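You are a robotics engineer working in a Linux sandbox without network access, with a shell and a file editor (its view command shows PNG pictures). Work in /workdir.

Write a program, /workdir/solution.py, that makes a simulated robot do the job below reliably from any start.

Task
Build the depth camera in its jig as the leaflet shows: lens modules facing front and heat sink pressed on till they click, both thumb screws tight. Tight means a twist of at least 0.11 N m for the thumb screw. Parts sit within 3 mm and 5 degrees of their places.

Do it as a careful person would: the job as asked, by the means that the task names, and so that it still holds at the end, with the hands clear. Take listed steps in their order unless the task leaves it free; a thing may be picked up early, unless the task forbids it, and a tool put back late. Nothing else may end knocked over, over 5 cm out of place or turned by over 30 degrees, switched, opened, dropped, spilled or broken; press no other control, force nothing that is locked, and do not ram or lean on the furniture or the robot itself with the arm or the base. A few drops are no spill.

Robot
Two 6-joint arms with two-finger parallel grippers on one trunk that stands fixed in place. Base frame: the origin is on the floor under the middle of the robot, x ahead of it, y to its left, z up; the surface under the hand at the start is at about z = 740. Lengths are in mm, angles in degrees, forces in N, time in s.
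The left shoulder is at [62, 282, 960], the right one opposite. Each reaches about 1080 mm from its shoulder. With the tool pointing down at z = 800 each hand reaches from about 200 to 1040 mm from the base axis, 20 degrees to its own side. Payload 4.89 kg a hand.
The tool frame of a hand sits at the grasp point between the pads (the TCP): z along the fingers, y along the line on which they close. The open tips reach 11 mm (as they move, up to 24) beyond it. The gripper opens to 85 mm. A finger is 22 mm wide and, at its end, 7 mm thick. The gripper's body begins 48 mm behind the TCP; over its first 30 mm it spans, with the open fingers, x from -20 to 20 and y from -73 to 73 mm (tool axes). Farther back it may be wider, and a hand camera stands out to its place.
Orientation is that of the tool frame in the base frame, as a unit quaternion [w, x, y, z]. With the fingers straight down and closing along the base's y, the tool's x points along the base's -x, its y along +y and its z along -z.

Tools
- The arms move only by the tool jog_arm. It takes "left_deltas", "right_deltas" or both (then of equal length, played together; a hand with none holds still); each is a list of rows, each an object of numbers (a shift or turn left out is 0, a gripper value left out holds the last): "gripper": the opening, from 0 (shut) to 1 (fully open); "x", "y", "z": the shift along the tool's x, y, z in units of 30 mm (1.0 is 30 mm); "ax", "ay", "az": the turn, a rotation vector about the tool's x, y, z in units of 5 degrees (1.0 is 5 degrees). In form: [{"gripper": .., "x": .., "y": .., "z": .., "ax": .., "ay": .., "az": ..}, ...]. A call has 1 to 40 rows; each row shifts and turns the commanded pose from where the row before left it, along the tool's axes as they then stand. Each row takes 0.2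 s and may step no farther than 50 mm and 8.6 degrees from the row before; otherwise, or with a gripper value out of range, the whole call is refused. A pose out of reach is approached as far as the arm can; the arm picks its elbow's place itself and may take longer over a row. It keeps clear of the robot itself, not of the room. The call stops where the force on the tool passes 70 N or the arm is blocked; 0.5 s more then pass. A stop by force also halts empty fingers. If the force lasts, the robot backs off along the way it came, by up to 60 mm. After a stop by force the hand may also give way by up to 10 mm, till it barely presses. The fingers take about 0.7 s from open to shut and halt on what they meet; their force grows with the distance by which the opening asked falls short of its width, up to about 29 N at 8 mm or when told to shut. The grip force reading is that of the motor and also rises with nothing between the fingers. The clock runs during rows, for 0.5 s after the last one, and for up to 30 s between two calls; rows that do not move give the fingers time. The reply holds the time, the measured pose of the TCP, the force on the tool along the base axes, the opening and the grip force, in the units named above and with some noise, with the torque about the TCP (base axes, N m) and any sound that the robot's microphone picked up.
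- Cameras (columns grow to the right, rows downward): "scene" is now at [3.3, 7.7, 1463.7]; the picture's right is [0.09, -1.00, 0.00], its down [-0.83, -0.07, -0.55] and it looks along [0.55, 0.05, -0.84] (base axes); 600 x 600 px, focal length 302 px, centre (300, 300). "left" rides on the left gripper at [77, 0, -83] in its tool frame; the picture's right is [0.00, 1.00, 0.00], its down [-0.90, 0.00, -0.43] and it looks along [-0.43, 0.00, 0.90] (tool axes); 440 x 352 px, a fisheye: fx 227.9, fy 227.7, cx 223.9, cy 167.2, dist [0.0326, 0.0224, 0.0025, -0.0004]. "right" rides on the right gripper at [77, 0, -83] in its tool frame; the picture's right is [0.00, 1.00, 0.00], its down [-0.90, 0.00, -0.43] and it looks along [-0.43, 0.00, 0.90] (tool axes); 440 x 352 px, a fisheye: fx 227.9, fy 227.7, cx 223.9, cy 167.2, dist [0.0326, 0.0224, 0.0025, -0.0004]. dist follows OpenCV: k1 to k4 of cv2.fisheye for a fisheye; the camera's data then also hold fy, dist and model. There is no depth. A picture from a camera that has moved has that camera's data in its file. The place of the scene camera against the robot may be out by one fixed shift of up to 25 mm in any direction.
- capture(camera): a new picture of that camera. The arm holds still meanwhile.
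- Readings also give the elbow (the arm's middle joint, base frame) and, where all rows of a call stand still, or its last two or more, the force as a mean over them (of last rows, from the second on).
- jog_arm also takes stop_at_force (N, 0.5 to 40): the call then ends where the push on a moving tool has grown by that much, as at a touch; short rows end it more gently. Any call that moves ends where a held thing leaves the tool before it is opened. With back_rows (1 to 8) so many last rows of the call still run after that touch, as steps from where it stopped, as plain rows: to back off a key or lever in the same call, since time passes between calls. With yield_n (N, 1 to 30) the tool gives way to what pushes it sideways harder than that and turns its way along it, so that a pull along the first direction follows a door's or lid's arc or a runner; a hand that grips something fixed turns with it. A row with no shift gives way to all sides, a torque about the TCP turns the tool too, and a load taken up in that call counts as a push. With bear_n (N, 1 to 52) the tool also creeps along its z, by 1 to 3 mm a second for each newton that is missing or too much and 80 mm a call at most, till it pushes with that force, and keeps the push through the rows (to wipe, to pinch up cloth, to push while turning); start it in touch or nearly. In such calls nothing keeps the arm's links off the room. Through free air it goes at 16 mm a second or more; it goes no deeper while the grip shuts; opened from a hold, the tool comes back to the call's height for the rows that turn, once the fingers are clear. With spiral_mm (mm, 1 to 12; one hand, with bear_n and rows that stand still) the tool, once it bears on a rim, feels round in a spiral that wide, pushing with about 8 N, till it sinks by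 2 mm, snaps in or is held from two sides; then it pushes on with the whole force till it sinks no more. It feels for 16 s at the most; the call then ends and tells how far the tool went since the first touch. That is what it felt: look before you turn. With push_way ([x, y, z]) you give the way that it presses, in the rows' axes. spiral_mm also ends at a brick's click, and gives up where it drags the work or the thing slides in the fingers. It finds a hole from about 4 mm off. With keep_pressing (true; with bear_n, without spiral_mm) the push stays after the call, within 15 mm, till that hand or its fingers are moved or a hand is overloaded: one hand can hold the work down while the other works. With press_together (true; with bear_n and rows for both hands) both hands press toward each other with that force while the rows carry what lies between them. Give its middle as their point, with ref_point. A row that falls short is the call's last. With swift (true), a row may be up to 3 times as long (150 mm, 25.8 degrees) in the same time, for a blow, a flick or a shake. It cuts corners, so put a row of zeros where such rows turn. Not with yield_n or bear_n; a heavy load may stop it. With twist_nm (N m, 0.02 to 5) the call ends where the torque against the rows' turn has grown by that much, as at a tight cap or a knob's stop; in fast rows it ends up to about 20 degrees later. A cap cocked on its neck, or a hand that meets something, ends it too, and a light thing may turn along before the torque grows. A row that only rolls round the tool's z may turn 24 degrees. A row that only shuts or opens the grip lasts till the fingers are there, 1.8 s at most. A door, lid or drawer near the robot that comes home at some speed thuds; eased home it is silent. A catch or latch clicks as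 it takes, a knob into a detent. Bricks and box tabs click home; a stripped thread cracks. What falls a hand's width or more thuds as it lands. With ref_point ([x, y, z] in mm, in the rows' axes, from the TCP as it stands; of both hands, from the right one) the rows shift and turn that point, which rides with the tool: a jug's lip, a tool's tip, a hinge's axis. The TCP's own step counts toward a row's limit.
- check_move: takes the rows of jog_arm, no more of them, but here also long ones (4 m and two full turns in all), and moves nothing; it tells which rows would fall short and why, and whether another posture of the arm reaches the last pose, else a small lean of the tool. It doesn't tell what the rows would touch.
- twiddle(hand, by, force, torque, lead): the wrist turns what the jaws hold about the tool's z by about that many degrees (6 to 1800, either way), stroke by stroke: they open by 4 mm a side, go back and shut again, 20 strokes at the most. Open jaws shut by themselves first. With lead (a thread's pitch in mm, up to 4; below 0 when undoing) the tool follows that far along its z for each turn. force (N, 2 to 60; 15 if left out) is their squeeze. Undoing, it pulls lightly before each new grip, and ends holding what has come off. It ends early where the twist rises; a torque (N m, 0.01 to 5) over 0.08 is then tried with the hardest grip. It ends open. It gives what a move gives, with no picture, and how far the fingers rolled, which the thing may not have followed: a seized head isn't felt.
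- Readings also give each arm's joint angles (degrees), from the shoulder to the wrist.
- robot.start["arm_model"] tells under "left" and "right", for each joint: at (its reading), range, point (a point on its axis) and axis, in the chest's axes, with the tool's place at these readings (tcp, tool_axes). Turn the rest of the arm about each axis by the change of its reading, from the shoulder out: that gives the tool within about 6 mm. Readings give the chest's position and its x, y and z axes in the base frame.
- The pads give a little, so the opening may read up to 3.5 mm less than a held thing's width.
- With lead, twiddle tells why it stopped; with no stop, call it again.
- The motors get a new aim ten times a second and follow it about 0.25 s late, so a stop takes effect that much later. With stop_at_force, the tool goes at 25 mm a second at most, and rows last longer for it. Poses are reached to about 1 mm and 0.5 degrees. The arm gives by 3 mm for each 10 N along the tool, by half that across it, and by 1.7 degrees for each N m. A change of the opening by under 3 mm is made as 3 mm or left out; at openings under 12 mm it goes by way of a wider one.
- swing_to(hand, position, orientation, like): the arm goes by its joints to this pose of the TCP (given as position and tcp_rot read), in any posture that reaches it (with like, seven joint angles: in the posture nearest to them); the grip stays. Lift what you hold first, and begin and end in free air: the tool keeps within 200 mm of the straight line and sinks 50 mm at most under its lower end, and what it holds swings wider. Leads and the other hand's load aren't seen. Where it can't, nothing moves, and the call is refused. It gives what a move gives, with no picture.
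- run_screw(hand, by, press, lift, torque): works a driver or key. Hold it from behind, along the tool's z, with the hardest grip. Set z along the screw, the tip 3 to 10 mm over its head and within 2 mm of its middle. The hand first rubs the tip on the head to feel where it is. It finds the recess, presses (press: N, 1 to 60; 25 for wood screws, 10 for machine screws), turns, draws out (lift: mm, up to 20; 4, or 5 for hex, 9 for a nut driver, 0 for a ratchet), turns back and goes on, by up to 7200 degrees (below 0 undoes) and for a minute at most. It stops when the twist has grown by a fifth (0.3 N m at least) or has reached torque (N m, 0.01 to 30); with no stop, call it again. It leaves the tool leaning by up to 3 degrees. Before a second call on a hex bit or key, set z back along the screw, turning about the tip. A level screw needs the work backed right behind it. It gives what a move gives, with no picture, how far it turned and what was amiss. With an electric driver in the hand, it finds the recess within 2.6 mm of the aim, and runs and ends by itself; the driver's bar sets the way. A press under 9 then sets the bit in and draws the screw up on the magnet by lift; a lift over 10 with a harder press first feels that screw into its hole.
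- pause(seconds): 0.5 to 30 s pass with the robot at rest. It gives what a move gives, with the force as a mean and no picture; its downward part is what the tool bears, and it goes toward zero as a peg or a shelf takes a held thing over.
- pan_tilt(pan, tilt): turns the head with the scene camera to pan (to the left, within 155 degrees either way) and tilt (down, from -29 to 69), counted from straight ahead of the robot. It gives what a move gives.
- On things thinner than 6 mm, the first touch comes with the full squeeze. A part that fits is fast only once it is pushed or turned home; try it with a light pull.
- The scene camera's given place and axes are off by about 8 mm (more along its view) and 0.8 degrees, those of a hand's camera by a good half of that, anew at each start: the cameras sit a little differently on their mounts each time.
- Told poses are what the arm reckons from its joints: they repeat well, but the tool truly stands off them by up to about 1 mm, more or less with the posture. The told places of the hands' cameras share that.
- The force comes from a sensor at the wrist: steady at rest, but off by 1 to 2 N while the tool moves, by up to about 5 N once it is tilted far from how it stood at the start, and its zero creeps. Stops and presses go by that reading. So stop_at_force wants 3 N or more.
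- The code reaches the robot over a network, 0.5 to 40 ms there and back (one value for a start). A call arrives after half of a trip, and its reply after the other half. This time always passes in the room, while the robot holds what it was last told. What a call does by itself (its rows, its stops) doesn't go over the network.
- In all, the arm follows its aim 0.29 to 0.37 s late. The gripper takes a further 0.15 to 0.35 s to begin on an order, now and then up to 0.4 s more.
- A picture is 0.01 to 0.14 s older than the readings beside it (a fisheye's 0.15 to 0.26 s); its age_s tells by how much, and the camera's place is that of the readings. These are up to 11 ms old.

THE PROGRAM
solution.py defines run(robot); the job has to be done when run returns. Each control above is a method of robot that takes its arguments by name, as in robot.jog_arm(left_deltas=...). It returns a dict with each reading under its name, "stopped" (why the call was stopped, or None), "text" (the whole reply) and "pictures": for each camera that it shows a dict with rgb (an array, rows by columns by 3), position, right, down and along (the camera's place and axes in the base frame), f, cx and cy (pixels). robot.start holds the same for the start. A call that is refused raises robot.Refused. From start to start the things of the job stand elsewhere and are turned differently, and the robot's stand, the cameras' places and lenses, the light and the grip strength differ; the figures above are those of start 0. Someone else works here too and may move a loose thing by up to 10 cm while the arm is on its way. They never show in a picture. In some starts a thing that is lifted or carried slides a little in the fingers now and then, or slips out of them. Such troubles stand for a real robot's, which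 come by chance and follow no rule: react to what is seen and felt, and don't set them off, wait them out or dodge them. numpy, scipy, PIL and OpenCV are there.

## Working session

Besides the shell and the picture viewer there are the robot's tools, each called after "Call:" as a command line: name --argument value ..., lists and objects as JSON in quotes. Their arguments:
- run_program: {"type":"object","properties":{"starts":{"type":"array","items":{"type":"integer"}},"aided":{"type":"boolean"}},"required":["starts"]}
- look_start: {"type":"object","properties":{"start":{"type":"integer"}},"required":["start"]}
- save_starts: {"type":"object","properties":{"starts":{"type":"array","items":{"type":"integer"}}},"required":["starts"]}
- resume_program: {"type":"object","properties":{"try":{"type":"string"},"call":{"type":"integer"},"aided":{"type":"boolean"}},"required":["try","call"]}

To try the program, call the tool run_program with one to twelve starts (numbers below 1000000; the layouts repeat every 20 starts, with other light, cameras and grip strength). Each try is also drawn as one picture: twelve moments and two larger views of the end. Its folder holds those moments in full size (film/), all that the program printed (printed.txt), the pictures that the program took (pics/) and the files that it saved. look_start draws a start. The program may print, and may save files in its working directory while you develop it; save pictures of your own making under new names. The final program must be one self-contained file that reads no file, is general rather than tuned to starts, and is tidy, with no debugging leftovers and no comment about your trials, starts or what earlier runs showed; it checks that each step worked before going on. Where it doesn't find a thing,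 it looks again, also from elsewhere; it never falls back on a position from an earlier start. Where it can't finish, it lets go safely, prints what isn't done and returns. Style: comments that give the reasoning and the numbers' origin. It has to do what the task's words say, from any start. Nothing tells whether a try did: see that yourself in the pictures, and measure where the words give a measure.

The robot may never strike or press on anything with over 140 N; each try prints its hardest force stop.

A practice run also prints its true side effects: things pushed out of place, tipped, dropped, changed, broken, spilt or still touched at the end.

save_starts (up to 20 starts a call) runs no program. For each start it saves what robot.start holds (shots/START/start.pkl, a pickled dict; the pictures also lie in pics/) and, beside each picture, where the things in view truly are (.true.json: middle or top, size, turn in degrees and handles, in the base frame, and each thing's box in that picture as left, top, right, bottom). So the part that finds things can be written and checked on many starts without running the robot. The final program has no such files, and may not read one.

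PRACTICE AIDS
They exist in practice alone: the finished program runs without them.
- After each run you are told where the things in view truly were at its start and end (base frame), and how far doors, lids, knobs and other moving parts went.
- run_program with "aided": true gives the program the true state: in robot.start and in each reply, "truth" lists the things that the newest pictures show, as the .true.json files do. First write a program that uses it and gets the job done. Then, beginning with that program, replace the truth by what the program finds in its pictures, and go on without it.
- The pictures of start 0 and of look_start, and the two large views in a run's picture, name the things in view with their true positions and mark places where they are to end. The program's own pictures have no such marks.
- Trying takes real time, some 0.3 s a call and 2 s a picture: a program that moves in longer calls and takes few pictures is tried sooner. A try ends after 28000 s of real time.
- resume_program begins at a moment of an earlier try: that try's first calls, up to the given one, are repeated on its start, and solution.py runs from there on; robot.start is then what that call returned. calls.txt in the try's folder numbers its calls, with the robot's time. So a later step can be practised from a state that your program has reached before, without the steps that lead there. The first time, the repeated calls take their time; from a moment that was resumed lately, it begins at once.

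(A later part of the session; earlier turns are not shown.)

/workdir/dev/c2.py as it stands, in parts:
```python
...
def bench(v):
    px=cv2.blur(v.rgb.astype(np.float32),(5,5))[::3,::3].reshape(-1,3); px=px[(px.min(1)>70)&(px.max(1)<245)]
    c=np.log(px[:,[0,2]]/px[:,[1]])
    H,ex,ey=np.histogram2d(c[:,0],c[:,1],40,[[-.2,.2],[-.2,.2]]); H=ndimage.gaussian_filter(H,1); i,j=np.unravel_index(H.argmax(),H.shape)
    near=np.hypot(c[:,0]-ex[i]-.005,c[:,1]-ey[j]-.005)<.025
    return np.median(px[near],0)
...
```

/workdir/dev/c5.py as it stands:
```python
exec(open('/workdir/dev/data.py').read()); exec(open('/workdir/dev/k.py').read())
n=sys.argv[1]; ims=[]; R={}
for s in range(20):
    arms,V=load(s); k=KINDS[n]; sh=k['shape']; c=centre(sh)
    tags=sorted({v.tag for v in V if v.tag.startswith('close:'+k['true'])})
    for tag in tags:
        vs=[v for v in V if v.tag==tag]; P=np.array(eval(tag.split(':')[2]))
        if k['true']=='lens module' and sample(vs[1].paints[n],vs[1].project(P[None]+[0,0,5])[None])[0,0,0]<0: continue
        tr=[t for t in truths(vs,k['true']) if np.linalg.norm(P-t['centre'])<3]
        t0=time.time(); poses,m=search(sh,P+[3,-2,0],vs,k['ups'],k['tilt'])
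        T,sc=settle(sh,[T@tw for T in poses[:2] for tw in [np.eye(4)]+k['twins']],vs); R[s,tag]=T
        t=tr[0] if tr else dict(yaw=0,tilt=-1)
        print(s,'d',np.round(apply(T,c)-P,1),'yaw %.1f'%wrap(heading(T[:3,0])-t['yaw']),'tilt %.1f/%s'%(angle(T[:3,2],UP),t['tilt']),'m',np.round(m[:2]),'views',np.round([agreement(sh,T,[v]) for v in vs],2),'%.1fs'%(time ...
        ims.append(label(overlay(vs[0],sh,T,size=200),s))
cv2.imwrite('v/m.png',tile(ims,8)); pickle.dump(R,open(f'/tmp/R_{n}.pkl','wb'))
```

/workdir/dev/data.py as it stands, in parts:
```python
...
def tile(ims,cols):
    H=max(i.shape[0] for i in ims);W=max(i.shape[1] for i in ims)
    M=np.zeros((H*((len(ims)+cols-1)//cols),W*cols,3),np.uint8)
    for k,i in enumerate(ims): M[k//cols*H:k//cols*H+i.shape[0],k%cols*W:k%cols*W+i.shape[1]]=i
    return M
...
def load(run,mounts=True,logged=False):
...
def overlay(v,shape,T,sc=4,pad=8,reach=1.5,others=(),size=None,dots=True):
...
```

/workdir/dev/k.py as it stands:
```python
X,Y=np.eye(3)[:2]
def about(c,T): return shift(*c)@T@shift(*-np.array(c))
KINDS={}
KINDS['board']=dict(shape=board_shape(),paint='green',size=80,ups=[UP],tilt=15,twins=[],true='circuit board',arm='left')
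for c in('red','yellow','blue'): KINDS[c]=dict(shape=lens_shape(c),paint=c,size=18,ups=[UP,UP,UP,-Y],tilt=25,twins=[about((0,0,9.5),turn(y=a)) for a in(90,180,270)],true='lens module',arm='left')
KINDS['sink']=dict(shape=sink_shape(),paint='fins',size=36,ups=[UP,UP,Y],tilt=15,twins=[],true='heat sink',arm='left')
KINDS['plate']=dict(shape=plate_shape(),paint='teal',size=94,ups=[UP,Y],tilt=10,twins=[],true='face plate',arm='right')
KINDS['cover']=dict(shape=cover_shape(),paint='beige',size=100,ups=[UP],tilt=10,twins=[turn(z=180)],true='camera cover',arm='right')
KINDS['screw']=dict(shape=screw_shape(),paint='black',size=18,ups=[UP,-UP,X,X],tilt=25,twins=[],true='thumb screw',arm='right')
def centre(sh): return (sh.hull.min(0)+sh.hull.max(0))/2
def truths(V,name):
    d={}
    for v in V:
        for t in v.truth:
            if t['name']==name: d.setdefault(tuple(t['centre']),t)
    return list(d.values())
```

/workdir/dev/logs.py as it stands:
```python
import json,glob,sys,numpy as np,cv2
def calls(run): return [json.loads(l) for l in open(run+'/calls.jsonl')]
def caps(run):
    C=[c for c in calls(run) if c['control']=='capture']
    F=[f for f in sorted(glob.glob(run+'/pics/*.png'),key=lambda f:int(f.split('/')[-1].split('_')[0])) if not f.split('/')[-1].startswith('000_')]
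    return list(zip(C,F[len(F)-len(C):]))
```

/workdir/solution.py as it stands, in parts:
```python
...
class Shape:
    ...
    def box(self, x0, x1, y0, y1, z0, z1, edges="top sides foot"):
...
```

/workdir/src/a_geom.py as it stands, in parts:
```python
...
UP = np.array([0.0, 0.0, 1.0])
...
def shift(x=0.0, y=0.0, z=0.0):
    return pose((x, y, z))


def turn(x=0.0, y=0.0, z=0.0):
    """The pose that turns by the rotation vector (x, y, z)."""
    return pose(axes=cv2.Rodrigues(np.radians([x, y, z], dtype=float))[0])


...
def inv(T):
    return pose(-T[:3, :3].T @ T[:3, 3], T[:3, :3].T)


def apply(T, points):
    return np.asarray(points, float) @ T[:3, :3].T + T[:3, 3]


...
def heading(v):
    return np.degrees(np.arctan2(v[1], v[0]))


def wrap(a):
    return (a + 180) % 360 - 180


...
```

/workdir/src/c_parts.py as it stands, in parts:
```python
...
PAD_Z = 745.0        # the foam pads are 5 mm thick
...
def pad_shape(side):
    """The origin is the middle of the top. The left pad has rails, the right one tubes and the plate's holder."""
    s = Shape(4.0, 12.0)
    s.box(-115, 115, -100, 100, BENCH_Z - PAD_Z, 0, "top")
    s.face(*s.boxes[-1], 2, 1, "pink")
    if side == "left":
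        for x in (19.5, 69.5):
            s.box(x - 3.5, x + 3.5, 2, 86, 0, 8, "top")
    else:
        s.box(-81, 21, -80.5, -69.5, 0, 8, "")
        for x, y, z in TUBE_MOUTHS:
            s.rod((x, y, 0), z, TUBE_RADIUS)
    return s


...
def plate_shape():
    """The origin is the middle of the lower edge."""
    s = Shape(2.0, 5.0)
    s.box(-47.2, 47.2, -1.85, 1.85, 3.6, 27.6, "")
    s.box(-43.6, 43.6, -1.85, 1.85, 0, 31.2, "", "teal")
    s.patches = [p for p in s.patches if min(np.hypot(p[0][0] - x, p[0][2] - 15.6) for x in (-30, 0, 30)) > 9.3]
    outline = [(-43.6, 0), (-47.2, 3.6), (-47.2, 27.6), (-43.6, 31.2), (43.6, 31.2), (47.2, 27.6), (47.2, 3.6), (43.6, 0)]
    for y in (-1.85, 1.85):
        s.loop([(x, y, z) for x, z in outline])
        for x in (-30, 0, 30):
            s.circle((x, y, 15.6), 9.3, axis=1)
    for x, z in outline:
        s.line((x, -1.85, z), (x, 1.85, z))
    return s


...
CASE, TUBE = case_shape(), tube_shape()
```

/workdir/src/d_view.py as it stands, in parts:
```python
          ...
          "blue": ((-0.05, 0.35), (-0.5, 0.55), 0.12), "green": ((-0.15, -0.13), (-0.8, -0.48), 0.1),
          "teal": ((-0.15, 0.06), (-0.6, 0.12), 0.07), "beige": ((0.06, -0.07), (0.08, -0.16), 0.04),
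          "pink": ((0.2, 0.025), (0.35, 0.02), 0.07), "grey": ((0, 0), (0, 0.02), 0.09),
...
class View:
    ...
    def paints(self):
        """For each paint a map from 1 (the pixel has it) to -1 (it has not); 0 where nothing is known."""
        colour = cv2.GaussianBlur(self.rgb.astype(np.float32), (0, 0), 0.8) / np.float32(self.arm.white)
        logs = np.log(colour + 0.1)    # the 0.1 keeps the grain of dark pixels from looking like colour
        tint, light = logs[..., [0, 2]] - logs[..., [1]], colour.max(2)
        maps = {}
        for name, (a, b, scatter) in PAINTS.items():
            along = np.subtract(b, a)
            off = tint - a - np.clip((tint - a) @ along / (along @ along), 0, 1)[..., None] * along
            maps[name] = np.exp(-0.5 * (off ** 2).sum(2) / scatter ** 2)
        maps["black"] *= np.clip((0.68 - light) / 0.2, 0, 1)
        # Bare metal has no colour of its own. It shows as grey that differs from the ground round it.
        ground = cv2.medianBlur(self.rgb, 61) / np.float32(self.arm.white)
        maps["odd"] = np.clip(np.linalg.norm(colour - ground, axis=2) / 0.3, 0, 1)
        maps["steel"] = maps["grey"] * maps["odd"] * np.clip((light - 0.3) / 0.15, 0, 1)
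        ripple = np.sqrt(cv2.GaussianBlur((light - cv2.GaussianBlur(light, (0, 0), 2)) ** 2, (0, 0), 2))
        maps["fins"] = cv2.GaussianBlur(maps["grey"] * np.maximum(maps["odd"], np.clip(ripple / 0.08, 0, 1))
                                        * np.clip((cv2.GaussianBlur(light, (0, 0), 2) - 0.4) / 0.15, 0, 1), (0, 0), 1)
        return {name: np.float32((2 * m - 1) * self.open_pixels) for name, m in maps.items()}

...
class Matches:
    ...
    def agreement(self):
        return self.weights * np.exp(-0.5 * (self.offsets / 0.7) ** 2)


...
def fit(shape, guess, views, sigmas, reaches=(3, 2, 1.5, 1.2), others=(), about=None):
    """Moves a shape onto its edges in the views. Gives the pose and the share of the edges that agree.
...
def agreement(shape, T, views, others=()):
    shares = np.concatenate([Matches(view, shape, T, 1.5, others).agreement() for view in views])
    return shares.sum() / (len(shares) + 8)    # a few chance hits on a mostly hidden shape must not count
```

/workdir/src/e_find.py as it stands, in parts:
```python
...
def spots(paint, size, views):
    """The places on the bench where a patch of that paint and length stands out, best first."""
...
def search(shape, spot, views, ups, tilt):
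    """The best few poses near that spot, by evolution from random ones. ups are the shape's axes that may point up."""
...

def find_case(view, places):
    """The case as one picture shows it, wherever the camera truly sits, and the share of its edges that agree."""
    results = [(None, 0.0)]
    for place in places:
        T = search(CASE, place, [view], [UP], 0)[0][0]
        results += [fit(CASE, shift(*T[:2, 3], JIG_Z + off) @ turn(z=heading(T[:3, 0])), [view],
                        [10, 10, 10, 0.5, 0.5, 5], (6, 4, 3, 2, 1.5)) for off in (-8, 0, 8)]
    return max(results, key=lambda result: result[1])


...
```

View /workdir/v/m.png

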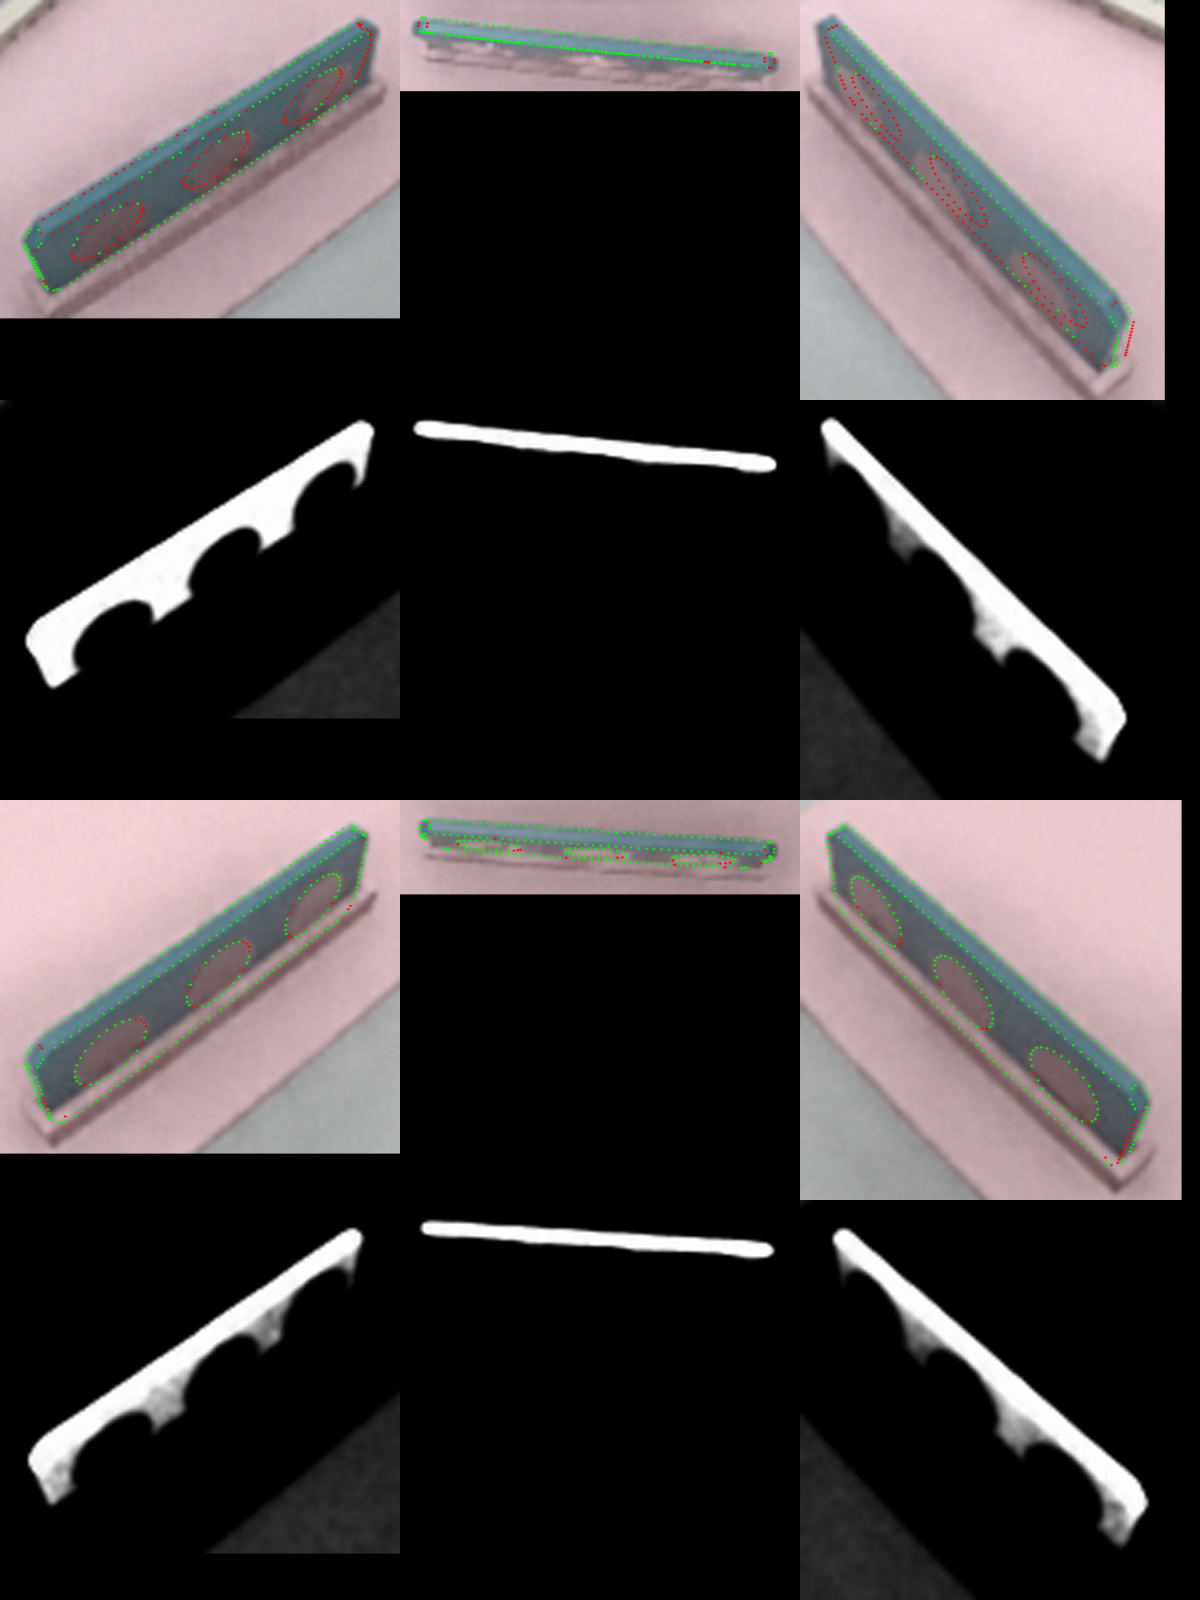

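```bash
cd /workdir && python3 - <<'E'
p='src/d_view.py'; s=open(p).read()
s=s.replace('"teal": ((-0.15, 0.06), (-0.6, 0.12), 0.07)','"teal": ((-0.12, 0.06), (-0.6, 0.12), 0.06)')
open(p,'w').write(s)
p='src/c_parts.py'; s=open(p).read()
s=s.replace('''    s.patches = [p for p in s.patches if min(np.hypot(p[0][0] - x, p[0][2] - 15.6) for x in (-30, 0, 30)) > 9.3]
''','''    # The three windows show no teal, nor does the strip that stands in the holder.
    s.patches = [(p, *rest) for p, *rest in s.patches
                 if p[2] > 8 and min(np.hypot(p[0] - x, p[2] - 15.6) for x in (-30, 0, 30)) > 9.3]
''')
open(p,'w').write(s)
p='src/e_find.py'; s=open(p).read()
s=s.replace('''

def find_case''','''

def find_pad(shape, views):
    """The pad lies flat on the bench. Only its rails or tubes tell its back from its front."""
    results = [(None, 0.0)]
    for spot in spots("pink", 200, views)[:2]:
        T = search(shape, spot, views, [UP], 0)[0][0]
        results += [fit(shape, shift(*T[:2, 3], PAD_Z) @ turn(z=heading(T[:3, 0]) + way), views,
                        [10, 10, 0.5, 0.1, 0.1, 5], (8, 6, 4, 3, 2, 1.5)) for way in (0, 90, 180, 270)]
    return max(results, key=lambda result: result[1])


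def find_case''')
open(p,'w').write(s)
E
cat > dev/c6.py <<'E'
exec(open('/workdir/dev/data.py').read()); exec(open('/workdir/dev/k.py').read())
P={}
for s in range(20):
    arms,V=load(s); line='%2d'%s
    for side,a in arms.items():
        vs=[v for v in V if v.tag=='survey' and v.arm is a]; sh=pad_shape(side); t0=time.time()
        T,sc=find_pad(sh,vs); P[s,side]=T
        t=[t for t in truths(vs,'parts pad') if (t['centre'][1]>a.case[1,3])==(side=='left')][0]
        line+=' | %s yaw %.1f sc %.2f alt %.2f %.1fs'%(np.round(T[:2,3]-t['centre'][:2],1),wrap(heading(T[:3,0])-t['yaw']),sc,agreement(sh,T@turn(z=180),vs),time.time()-t0)
    print(line)
pickle.dump(P,open('dev/pads.pkl','wb'))
E
python3 dev/c6.py
```

```text
 0 | [ 1.  -0.2] yaw 0.0 sc 0.75 alt 0.50 1.0s | [ 13.8 483.8] yaw 177.1 sc 0.68 alt 0.49 1.0s
 1 | [-0.3 -0.3] yaw 0.4 sc 0.68 alt 0.45 1.0s | [ 0.4 -0.7] yaw -0.1 sc 0.68 alt 0.54 1.1s
 2 | [-1.3  0. ] yaw 0.6 sc 0.59 alt 0.53 1.0s | [-50.3 476.2] yaw 178.5 sc 0.71 alt 0.56 1.0s
 3 | [ 0.3 -1.5] yaw -0.1 sc 0.58 alt 0.40 1.0s | [ 28. 507.] yaw 161.1 sc 0.64 alt 0.47 1.0s
 4 | [0.9 0.7] yaw 0.3 sc 0.72 alt 0.53 1.0s | [-11.2 525.8] yaw 179.4 sc 0.76 alt 0.54 1.1s
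 5 | [ 0.4 -0.6] yaw -0.7 sc 0.58 alt 0.41 1.1s | [ 17.9 528.3] yaw 160.8 sc 0.78 alt 0.55 1.0s
 6 | [0.2 0.2] yaw 0.3 sc 0.65 alt 0.43 1.0s | [ 53.2 498.8] yaw -179.8 sc 0.76 alt 0.55 1.0s
 7 | [-0.3 -0.5] yaw -0.2 sc 0.54 alt 0.36 1.0s | [-68.6 513.3] yaw -138.7 sc 0.87 alt 0.61 1.0s
 8 | [-0.7 -0.1] yaw 0.4 sc 0.67 alt 0.44 1.0s | [ 49.1 535.2] yaw 166.4 sc 0.61 alt 0.47 1.0s
 9 | [-1.3  0.8] yaw -0.2 sc 0.63 alt 0.45 1.0s | [ 34.9 494.6] yaw -173.2 sc 0.69 alt 0.50 1.0s
10 | [0.  0.2] yaw 0.3 sc 0.57 alt 0.37 0.9s | [ 25.5 534.3] yaw -160.6 sc 0.85 alt 0.61 1.0s
11 | [0.3 0.8] yaw 0.1 sc 0.72 alt 0.48 1.0s | [ 27.3 522.4] yaw -177.7 sc 0.79 alt 0.55 1.0s
12 | [-0.3  0.6] yaw -0.4 sc 0.66 alt 0.44 1.0s | [0.2 0.3] yaw -0.2 sc 0.55 alt 0.45 0.9s
13 | [   3.8 -490.6] yaw 1.8 sc 0.74 alt 0.46 0.9s | [ -4.7 495.3] yaw 178.1 sc 0.75 alt 0.52 1.0s
14 | [-1.1  1.3] yaw 0.4 sc 0.63 alt 0.44 1.0s | [-0.1  0. ] yaw 0.0 sc 0.69 alt 0.52 0.9s
15 | [ 0.3 -0.1] yaw 0.1 sc 0.72 alt 0.51 0.9s | [ 13.3 511.5] yaw 154.1 sc 0.72 alt 0.51 0.9s
16 | [ 0.7 -1.4] yaw 0.1 sc 0.66 alt 0.45 1.0s | [ 26.3 446.6] yaw -171.6 sc 0.59 alt 0.44 1.0s
17 | [-0.6  1.1] yaw -0.4 sc 0.65 alt 0.45 1.0s | [-29.  457.9] yaw 175.0 sc 0.74 alt 0.55 1.0s
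18 | [ 1.2 -0.5] yaw -0.0 sc 0.68 alt 0.47 0.9s | [-18.4 499.1] yaw 179.2 sc 0.82 alt 0.62 1.0s
19 | [0.5 0.3] yaw 0.1 sc 0.60 alt 0.50 1.0s | [-40.4 471.8] yaw 171.1 sc 0.73 alt 0.60 1.0s
```

```bash
cd /workdir && python3 - <<'E'
p='src/e_find.py'; s=open(p).read()
s=s.replace('''def find_pad(shape, views):''','''def find_pad(shape, views, places):''').replace('''    for spot in spots("pink", 200, views)[:2]:
        T = search(shape, spot, views, [UP], 0)[0][0]''','''    for place in places:
        T = search(shape, place, views, [UP], 0)[0][0]''')
open(p,'w').write(s)
p='src/c_parts.py'; s=open(p).read()
s=s.replace('s.box(-81, 21, -80.5, -69.5, 0, 8, "")','s.box(-81, 21, -80.5, -69.5, 0, 8, "top")')
open(p,'w').write(s)
p='dev/c6.py'; s=open(p).read()
s=s.replace("find_pad(sh,vs)","find_pad(sh,vs,[p for p in spots('pink',200,vs) if (p[1]-a.case[1,3])*a.sign>0][:1])").replace("agreement(sh,T@turn(z=180),vs)","fit(sh,T@turn(z=180),vs,[10, 10, 0.5, 0.1, 0.1, 5], (8, 6, 4, 3, 2, 1.5))[1]")
open(p,'w').write(s)
E
python3 dev/c6.py
cat > /tmp/a.py <<'E'
exec(open('/workdir/dev/data.py').read()); exec(open('/workdir/dev/k.py').read())
P=pickle.load(open('dev/pads.pkl','rb')); R=pickle.load(open('/tmp/R_plate.pkl','rb')); ims=[]; sh=pad_shape('right')
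for s in range(20):
    arms,V=load(s); vs=[v for v in V if v.arm is arms['right'] and v.tag.startswith(('survey','close'))]
    T,sc=fit(sh,P[s,'right'],vs,[3,3,.5,.1,.1,2]); t=truths(V,'face plate')[0]
    print(s,np.round(apply(inv(T),t['centre']),1),round(t['yaw']-heading(T[:3,0]),1),[np.round(apply(inv(T),t['centre']),1) for t in truths(V,'thumb screw') if t['centre'][2]>762])
    if s in(3,14): ims+=[overlay(v,sh,T,size=600) for v in vs[2:5:2]]
cv2.imwrite('v/m.png',tile(ims,2))
E
python3 /tmp/a.py
```

```text
 0 | [ 1.  -0.2] yaw 0.0 sc 0.75 alt 0.54 0.8s | [-0.2  0.9] yaw -0.3 sc 0.51 alt 0.37 0.8s
 1 | [-0.3 -0.3] yaw 0.4 sc 0.68 alt 0.51 0.7s | [ 0.8 -0.7] yaw -0.1 sc 0.69 alt 0.48 0.8s
 2 | [-1.3  0. ] yaw 0.5 sc 0.59 alt 0.54 0.8s | [-0.3 -0.1] yaw 0.0 sc 0.58 alt 0.45 0.8s
 3 | [ 0.3 -1.5] yaw -0.1 sc 0.58 alt 0.44 0.7s | [-1.3  0.1] yaw 0.2 sc 0.65 alt 0.48 0.8s
 4 | [0.9 0.6] yaw 0.3 sc 0.72 alt 0.57 0.7s | [ 14.1 -16.4] yaw -90.1 sc 0.38 alt 0.37 0.7s
 5 | [ 0.4 -0.6] yaw -0.7 sc 0.58 alt 0.46 0.7s | [ 0.4 -0.3] yaw 0.5 sc 0.59 alt 0.43 0.8s
 6 | [0.2 0.2] yaw 0.3 sc 0.65 alt 0.51 0.7s | [-0.7  0.5] yaw 0.4 sc 0.59 alt 0.43 0.8s
 7 | [-0.3 -0.5] yaw -0.2 sc 0.54 alt 0.41 0.7s | [ 1.9 -2.2] yaw -0.1 sc 0.58 alt 0.49 0.8s
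 8 | [-0.7 -0.1] yaw 0.4 sc 0.67 alt 0.48 0.8s | [0.3 1.4] yaw -0.6 sc 0.46 alt 0.37 0.9s
 9 | [-1.3  0.8] yaw -0.1 sc 0.64 alt 0.50 0.8s | [-1.6 -0.3] yaw 0.6 sc 0.63 alt 0.44 0.8s
10 | [0.  0.2] yaw 0.3 sc 0.57 alt 0.44 0.8s | [0.4 0.1] yaw 0.2 sc 0.53 alt 0.41 1.0s
11 | [0.3 0.8] yaw 0.1 sc 0.72 alt 0.53 0.8s | [ 0.7 -0.2] yaw -0.2 sc 0.61 alt 0.46 0.9s
12 | [-0.3  0.6] yaw -0.4 sc 0.65 alt 0.47 0.8s | [-0.9  0.2] yaw 0.1 sc 0.54 alt 0.41 0.8s
13 | [-1.2 -0.4] yaw -0.0 sc 0.74 alt 0.55 0.7s | [-0.8  0.6] yaw -0.2 sc 0.59 alt 0.46 0.8s
14 | [-1.1  1.3] yaw 0.4 sc 0.63 alt 0.48 0.8s | [-0.2 -0. ] yaw 0.1 sc 0.66 alt 0.50 0.8s
15 | [ 0.3 -0.1] yaw 0.1 sc 0.72 alt 0.56 0.8s | [ 13.3 -29.4] yaw 0.9 sc 0.32 alt 0.33 0.9s
16 | [ 0.7 -1.4] yaw 0.1 sc 0.66 alt 0.49 0.7s | [-1.6  1.3] yaw 0.2 sc 0.50 alt 0.39 0.8s
17 | [-0.6  1.1] yaw -0.4 sc 0.65 alt 0.49 0.7s | [0.1 1.4] yaw 0.1 sc 0.67 alt 0.51 0.8s
18 | [ 1.2 -0.5] yaw -0.0 sc 0.68 alt 0.53 0.7s | [-0.6  2. ] yaw 0.4 sc 0.61 alt 0.47 0.8s
19 | [0.5 0.3] yaw 0.1 sc 0.60 alt 0.54 0.8s | [ 0.7 -0.9] yaw -0.3 sc 0.68 alt 0.49 0.9s
0 [-29.9 -75.3  17.2] 0.4 []
1 [-29.9 -75.7  16.8] 0.1 [array([75.3, -1.3, 19. ])]
2 [-30.2 -75.7  17.2] 0.1 [array([72.3, 10.6, 19.5])]
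3 [-30.2 -74.1  17.8] -0.4 [array([75. ,  0.5, 20. ])]
4 [ 90.1 -44.3  17.4] -269.9 [array([15.6, 60.4, 19.3])]
5 [-31.2 -74.6  17.5] -0.6 [array([75.6, 59.5, 19.1])]
6 [-29.9 -74.2  17.7] -0.5 [array([75.5,  0.3, 19.7]), array([75.9, 59.5, 19.5])]
7 [-30.5 -75.7  19. ] 0.2 [array([75.2, 59.3, 20.8])]
8 [-28.4 -75.5  17.6] 0.6 [array([76.5, -0.8, 19.9]), array([76.4, 59.4, 20. ])]
9 [-29.8 -74.8  17. ] -0.4 [array([74.9, 60.1, 19.1])]
10 [-28.9 -75.5  17. ] -0.2 [array([75.7, -0.7, 19.1]), array([75.9, 59.3, 19.3])]
11 [-28.8 -76.2  17.2] 0.3 [array([75.5, -1.4, 19.1])]
12 [-29.2 -73.8  18. ] -0.1 [array([75.6, 60.1, 19.8])]
13 [-28.9 -73.6  18. ] 0.2 [array([75.7,  0.2, 19.6])]
14 [-30.  -75.4  17.8] -0.1 []
15 [-63.4 -74.2  18.5] -0.5 [array([42.9,  0.4, 20.4])]
16 [-29.8 -73.6  17.8] -0.3 [array([70.2, 11.8, 19.8]), array([76.4, 60.7, 19.8])]
17 [-29. -76.  17.] -0.2 [array([76. ,  0.1, 19.4]), array([76.2, 60.1, 19.6])]
18 [-28.7 -75.4  17.3] -0.4 []
19 [-29.8 -76.1  17.1] 0.2 [array([75.4, -0.6, 18.9])]
```

View /workdir/v/m.png

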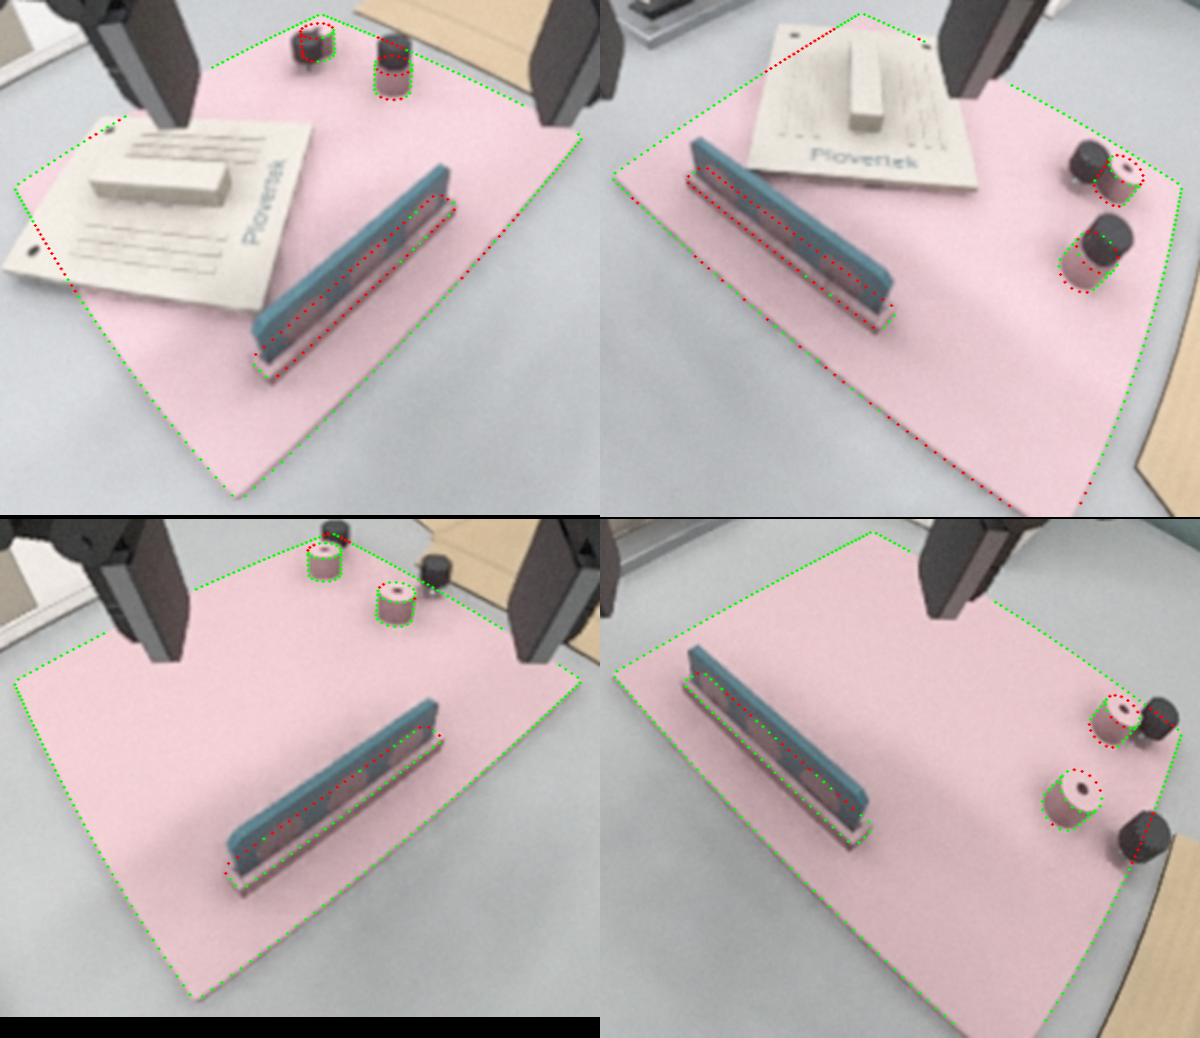

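```bash
cd /workdir && python3 - <<'E'
p='src/e_find.py'; s=open(p).read()
s=s.replace('''def find_pad(shape, views, places):
    """The pad lies flat on the bench. Only its rails or tubes tell its back from its front."""
    results = [(None, 0.0)]
    for place in places:
        T = search(shape, place, views, [UP], 0)[0][0]
        results += [fit(shape, shift(*T[:2, 3], PAD_Z) @ turn(z=heading(T[:3, 0]) + way), views,
                        [10, 10, 0.5, 0.1, 0.1, 5], (8, 6, 4, 3, 2, 1.5)) for way in (0, 90, 180, 270)]
''','''def find_pad(shape, views, places):
    """A pad lies flat on the bench, with its back away from the robot."""
    results = [(None, 0.0)]
    for place in places:
        for T in search(shape, place, views, [UP], 0)[0]:
            results += [fit(shape, shift(*T[:2, 3], PAD_Z) @ turn(z=(heading(T[:3, 0]) + way) % 180 - 180), views,
                            [10, 10, 0.1, 0.05, 0.05, 5], (8, 6, 4, 3, 2, 1.5)) for way in (0, 90)]
''')
open(p,'w').write(s)
p='src/d_view.py'; s=open(p).read()
s=s.replace('''        # Bare metal has''','''        # Parts lie on the pads and hide them: only the bare bench speaks against a pad.
        maps["pink"] = 0.5 + 0.5 * (maps["pink"] - maps["grey"] * (1 - maps["beige"]) * (1 - maps["pink"]))
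        # Bare metal has''')
open(p,'w').write(s)
p='dev/c5.py'; s=open(p).read()
s=s.replace("n=sys.argv[1];","n=sys.argv[1]; PADS=pickle.load(open('dev/pads.pkl','rb')); PS={k:pad_shape(k) for k in('left','right')};")
s=s.replace("k['twins']],vs)","k['twins']],vs,oth)").replace("    for tag in tags:","    oth=[(PS[a],PADS[s,a]) for a in PS]+[(CASE,arms['left'].case)]\n    for tag in tags:").replace("agreement(sh,T,[v])","agreement(sh,T,[v],oth)")
open(p,'w').write(s)
E
python3 dev/c6.py | awk -F'|' '{print $1,$2,$3}' | sed 's/ alt [0-9.]* [0-9.]*s//g' | paste - -; (python3 dev/c5.py plate > /tmp/o1.txt & python3 dev/c5.py screw > /tmp/o2.txt; wait; cat /tmp/o1.txt /tmp/o2.txt)
```

```text
 0   [ 1.5 -0.5] yaw 0.2 sc 0.71   [0.4 1.3] yaw -0.4 sc 0.46	 1   [ 0.  -0.3] yaw 0.4 sc 0.61   [ 1.2 -1. ] yaw -0.1 sc 0.60
 2   [-0.6 -0.4] yaw 0.5 sc 0.48   [0.  0.4] yaw 0.1 sc 0.55	 3   [ 0.5 -1.6] yaw -0.0 sc 0.56   [-0.8  0.8] yaw 0.2 sc 0.52
 4   [1.1 0.6] yaw 0.2 sc 0.70   [-0.9  0.1] yaw -0.1 sc 0.54	 5   [ 1.  -1.1] yaw -0.5 sc 0.52   [0.4 0.5] yaw 0.5 sc 0.53
 6   [ 0.4 -0.3] yaw 0.5 sc 0.62   [-0.6  0.8] yaw 0.3 sc 0.49	 7   [ 0.6 -0.3] yaw 0.2 sc 0.50   [ 1.2 -2.2] yaw 0.4 sc 0.52
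 8   [-0.7 -0.1] yaw 0.4 sc 0.67   [0.9 1.9] yaw -0.7 sc 0.42	 9   [-1.4  0.9] yaw -0.5 sc 0.59   [-1.2 -0. ] yaw 0.5 sc 0.56
10   [0.2 0.4] yaw 0.2 sc 0.53   [ 1.2 -0.1] yaw 0.4 sc 0.43	11   [0.4 0.5] yaw 0.3 sc 0.68   [1.2 0.5] yaw -0.3 sc 0.52
12   [-0.3  0.5] yaw -0.3 sc 0.65   [ 0.2 -0.8] yaw -0.0 sc 0.46	13   [-0.7 -0.6] yaw 0.0 sc 0.71   [-0.9 -0.2] yaw -0.2 sc 0.45
14   [-1.1  1.3] yaw 0.4 sc 0.63   [-0.2 -0.5] yaw 0.0 sc 0.56	15   [ 0.9 -0.4] yaw 0.2 sc 0.67   [-1.   0.3] yaw 0.6 sc 0.53
16   [ 0.9 -1.4] yaw 0.1 sc 0.64   [-0.8  0.9] yaw 0.7 sc 0.43	17   [-0.   0.8] yaw -0.2 sc 0.61   [0.3 1.5] yaw 0.1 sc 0.63
18   [ 1.4 -0.6] yaw 0.1 sc 0.63   [-0.3  2.5] yaw 0.4 sc 0.53	19   [1.3 0.3] yaw -0.1 sc 0.52   [ 1.  -0.7] yaw -0.4 sc 0.62
0 d [-0.3 -0.2 -1.3] yaw -0.4 tilt 2.0/0 m [422. 415.] views [0.58 0.68 0.65] 1.1s
1 d [-0.   0.4 -2. ] yaw -0.3 tilt 3.8/0 m [431. 422.] views [0.63 0.79 0.64] 1.1s
2 d [ 0.1 -0.2 -2.3] yaw -0.1 tilt 3.8/0 m [462. 451.] views [0.61 0.79 0.61] 1.0s
3 d [-0.5  0.2 -2.3] yaw -179.9 tilt 3.4/0 m [433. 428.] views [0.66 0.8  0.64] 1.1s
4 d [-0.7  0.4 -2.5] yaw -0.2 tilt 3.6/0 m [439. 439.] views [0.67 0.81 0.69] 1.1s
5 d [ 0.1 -0.9 -0.9] yaw -179.8 tilt 2.6/0 m [446. 445.] views [0.7  0.79 0.67] 1.1s
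6 d [-0.3 -0.  -1.5] yaw 0.3 tilt 2.4/0 m [456. 448.] views [0.69 0.84 0.74] 1.1s
7 d [-0.5 -0.4 -2. ] yaw 179.8 tilt 1.7/0 m [365. 354.] views [0.72 0.74 0.78] 1.1s
8 d [-0.2  0.5 -1.9] yaw 179.4 tilt 1.5/0 m [415. 414.] views [0.7  0.63 0.65] 1.0s
9 d [-1.  -0.  -0.8] yaw 0.5 tilt 2.2/0 m [493. 490.] views [0.65 0.76 0.71] 1.0s
10 d [ 0.1  0.8 -2.1] yaw 0.2 tilt 3.1/0 m [487. 480.] views [0.62 0.78 0.6 ] 1.0s
11 d [ 0.4  0.9 -1.7] yaw 179.6 tilt 3.6/0 m [420. 416.] views [0.65 0.8  0.73] 1.0s
12 d [-0.5  0.2 -2.5] yaw -0.0 tilt 2.6/0 m [399. 399.] views [0.69 0.75 0.61] 1.0s
13 d [-0.2  0.6 -2. ] yaw -0.3 tilt 2.1/0 m [423. 423.] views [0.64 0.71 0.68] 1.0s
14 d [-0.3  0.7 -2.6] yaw -0.0 tilt 4.2/0 m [380. 376.] views [0.7  0.8  0.72] 1.0s
15 d [ 2.8  0.3 -1.2] yaw 179.2 tilt 8.6/0 m [453. 453.] views [0.56 0.79 0.58] 1.0s
16 d [ 0.   0.6 -2.1] yaw -180.0 tilt 2.0/0 m [454. 449.] views [0.61 0.65 0.62] 1.0s
17 d [ 0.3  0.3 -1.8] yaw -179.9 tilt 3.8/0 m [464. 460.] views [0.71 0.8  0.68] 1.0s
18 d [-0.7  0.1 -1.5] yaw -179.6 tilt 3.6/0 m [355. 344.] views [0.68 0.76 0.66] 1.1s
19 d [ 0.5 -0.1 -1.3] yaw -0.1 tilt 2.3/0 m [495. 487.] views [0.73 0.82 0.65] 1.2s
0 d [2.2 2.8 3.4] yaw 63.5 tilt 169.6/90 m [210. 210.] views [0.3  0.41 0.52] 0.8s
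0 d [ 7.4  7.5 -2.7] yaw 160.2 tilt 91.1/0 m [-100. -101.] views [0.52 0.   0.01] 0.8s
1 d [ 0.5 -0.3 -0.4] yaw 97.8 tilt 2.2/0 m [227. 226.] views [0.65 0.73 0.64] 0.8s
1 d [ 0.5 -0.2 -0.5] yaw -178.3 tilt 90.0/90 m [220. 215.] views [0.68 0.62 0.67] 0.8s
2 d [-0.1 -0.1 -0.5] yaw -15.4 tilt 0.3/1 m [233. 232.] views [0.63 0.77 0.67] 0.7s
2 d [-0.1  0.  -0.8] yaw -42.6 tilt 4.2/0 m [245. 245.] views [0.62 0.83 0.58] 0.7s
3 d [-0.6 -0.  -0.8] yaw -107.7 tilt 1.1/0 m [242. 241.] views [0.64 0.78 0.65] 0.7s
3 d [ 0.1 -0.2 -0.8] yaw -132.8 tilt 3.9/0 m [241. 241.] views [0.54 0.75 0.59] 0.7s
4 d [-0.1 -0.7 -1.1] yaw 87.8 tilt 2.5/0 m [251. 251.] views [0.61 0.73 0.64] 0.8s
4 d [-0.5  0.  -1. ] yaw -108.3 tilt 162.3/161 m [295. 294.] views [0.71 0.65 0.66] 0.8s
5 d [ 0.8 -0.7  1.2] yaw -179.3 tilt 177.3/180 m [232. 231.] views [0.71 0.82 0.67] 0.8s
5 d [ 0.5 -0.7 -0.4] yaw -171.3 tilt 3.0/0 m [243. 242.] views [0.63 0.67 0.65] 0.8s
6 d [ 0.2  0.  -0.6] yaw -62.5 tilt 1.5/0 m [246. 246.] views [0.63 0.68 0.67] 0.8s
6 d [ 1.2  0.1 -0.6] yaw -77.6 tilt 3.0/0 m [250. 250.] views [0.6  0.74 0.64] 0.8s
7 d [ 0.2 -1.3 -2.5] yaw -23.9 tilt 5.8/0 m [246. 246.] views [0.62 0.77 0.51] 0.8s
7 d [ 0.7 -0.1 -2.2] yaw 153.9 tilt 6.6/0 m [249. 248.] views [0.58 0.64 0.61] 0.7s
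8 d [ 0.1  0.6 -1.3] yaw 36.7 tilt 0.9/0 m [204. 203.] views [0.66 0.66 0.64] 0.8s
8 d [ 0.2  0.6 -1.6] yaw 69.5 tilt 3.1/0 m [205. 203.] views [0.58 0.7  0.66] 0.8s
9 d [-0.   0.1 -0.4] yaw -159.4 tilt 88.8/90 m [231. 231.] views [0.73 0.65 0.64] 0.8s
9 d [-0.6 -0.3  8.7] yaw -166.2 tilt 177.7/0 m [247. 247.] views [0.54 0.6  0.51] 0.8s
10 d [ 0.2  0.1 -0.4] yaw -11.5 tilt 1.9/0 m [218. 218.] views [0.61 0.73 0.63] 0.8s
10 d [ 0.5  0.4 -1. ] yaw -104.5 tilt 1.4/0 m [228. 228.] views [0.59 0.67 0.64] 0.8s
11 d [ 1.1 -0.3 -0.2] yaw -99.0 tilt 2.2/0 m [236. 236.] views [0.65 0.72 0.62] 0.8s
11 d [ 1.7 -1.2  0.4] yaw 79.5 tilt 6.2/0 m [239. 238.] views [0.51 0.73 0.65] 0.8s
12 d [ 0.3  0.5 -0.9] yaw 178.6 tilt 86.9/90 m [285. 285.] views [0.54 0.8  0.57] 0.9s
12 d [ 0.6 -0.2 -1.5] yaw 122.9 tilt 2.4/0 m [248. 248.] views [0.63 0.78 0.64] 0.8s
13 d [ 0.6 -0.  -1. ] yaw -136.5 tilt 1.6/0 m [233. 231.] views [0.58 0.63 0.64] 0.8s
13 d [ 0.5  0.1 -0.3] yaw 29.5 tilt 92.6/90 m [208. 208.] views [0.58 0.7  0.49] 0.9s
14 d [-0.2  0.1  0.2] yaw 127.6 tilt 4.7/0 m [255. 255.] views [0.66 0.82 0.56] 0.8s
14 d [ 0.9 -0.5 -0.8] yaw 43.5 tilt 4.6/0 m [243. 242.] views [0.49 0.78 0.66] 0.8s
15 d [-0.2  0.4 -0.9] yaw 156.5 tilt 0.5/0 m [244. 243.] views [0.66 0.78 0.66] 0.8s
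15 d [-0.  -0.  -0.7] yaw -29.6 tilt 0.4/0 m [235. 235.] views [0.52 0.67 0.63] 0.9s
16 d [-0.4 -0.2 -1.2] yaw -162.3 tilt 1.0/1 m [218. 217.] views [0.58 0.77 0.59] 0.9s
16 d [ 0.   0.7 -1.4] yaw 163.3 tilt 1.3/0 m [239. 239.] views [0.65 0.64 0.65] 0.9s
17 d [ 0.   0.4 -0.3] yaw -107.3 tilt 2.7/0 m [248. 248.] views [0.61 0.74 0.65] 0.9s
17 d [-0.7  0.8 -0.2] yaw 36.5 tilt 1.0/0 m [252. 251.] views [0.63 0.67 0.63] 0.9s
18 d [ 0.3  0.4 -0.8] yaw 160.9 tilt 2.9/0 m [241. 240.] views [0.66 0.78 0.55] 0.9s
18 d [-0.4  0.1 -0.4] yaw 74.0 tilt 2.5/0 m [241. 239.] views [0.56 0.8  0.65] 0.9s
19 d [ 0.1 -0.1 -0.1] yaw 13.7 tilt 2.9/0 m [241. 241.] views [0.63 0.73 0.64] 0.8s
19 d [-0.  -0.2 -0. ] yaw 2.7 tilt 87.5/90 m [262. 261.] views [0.69 0.54 0.71] 0.9s
```

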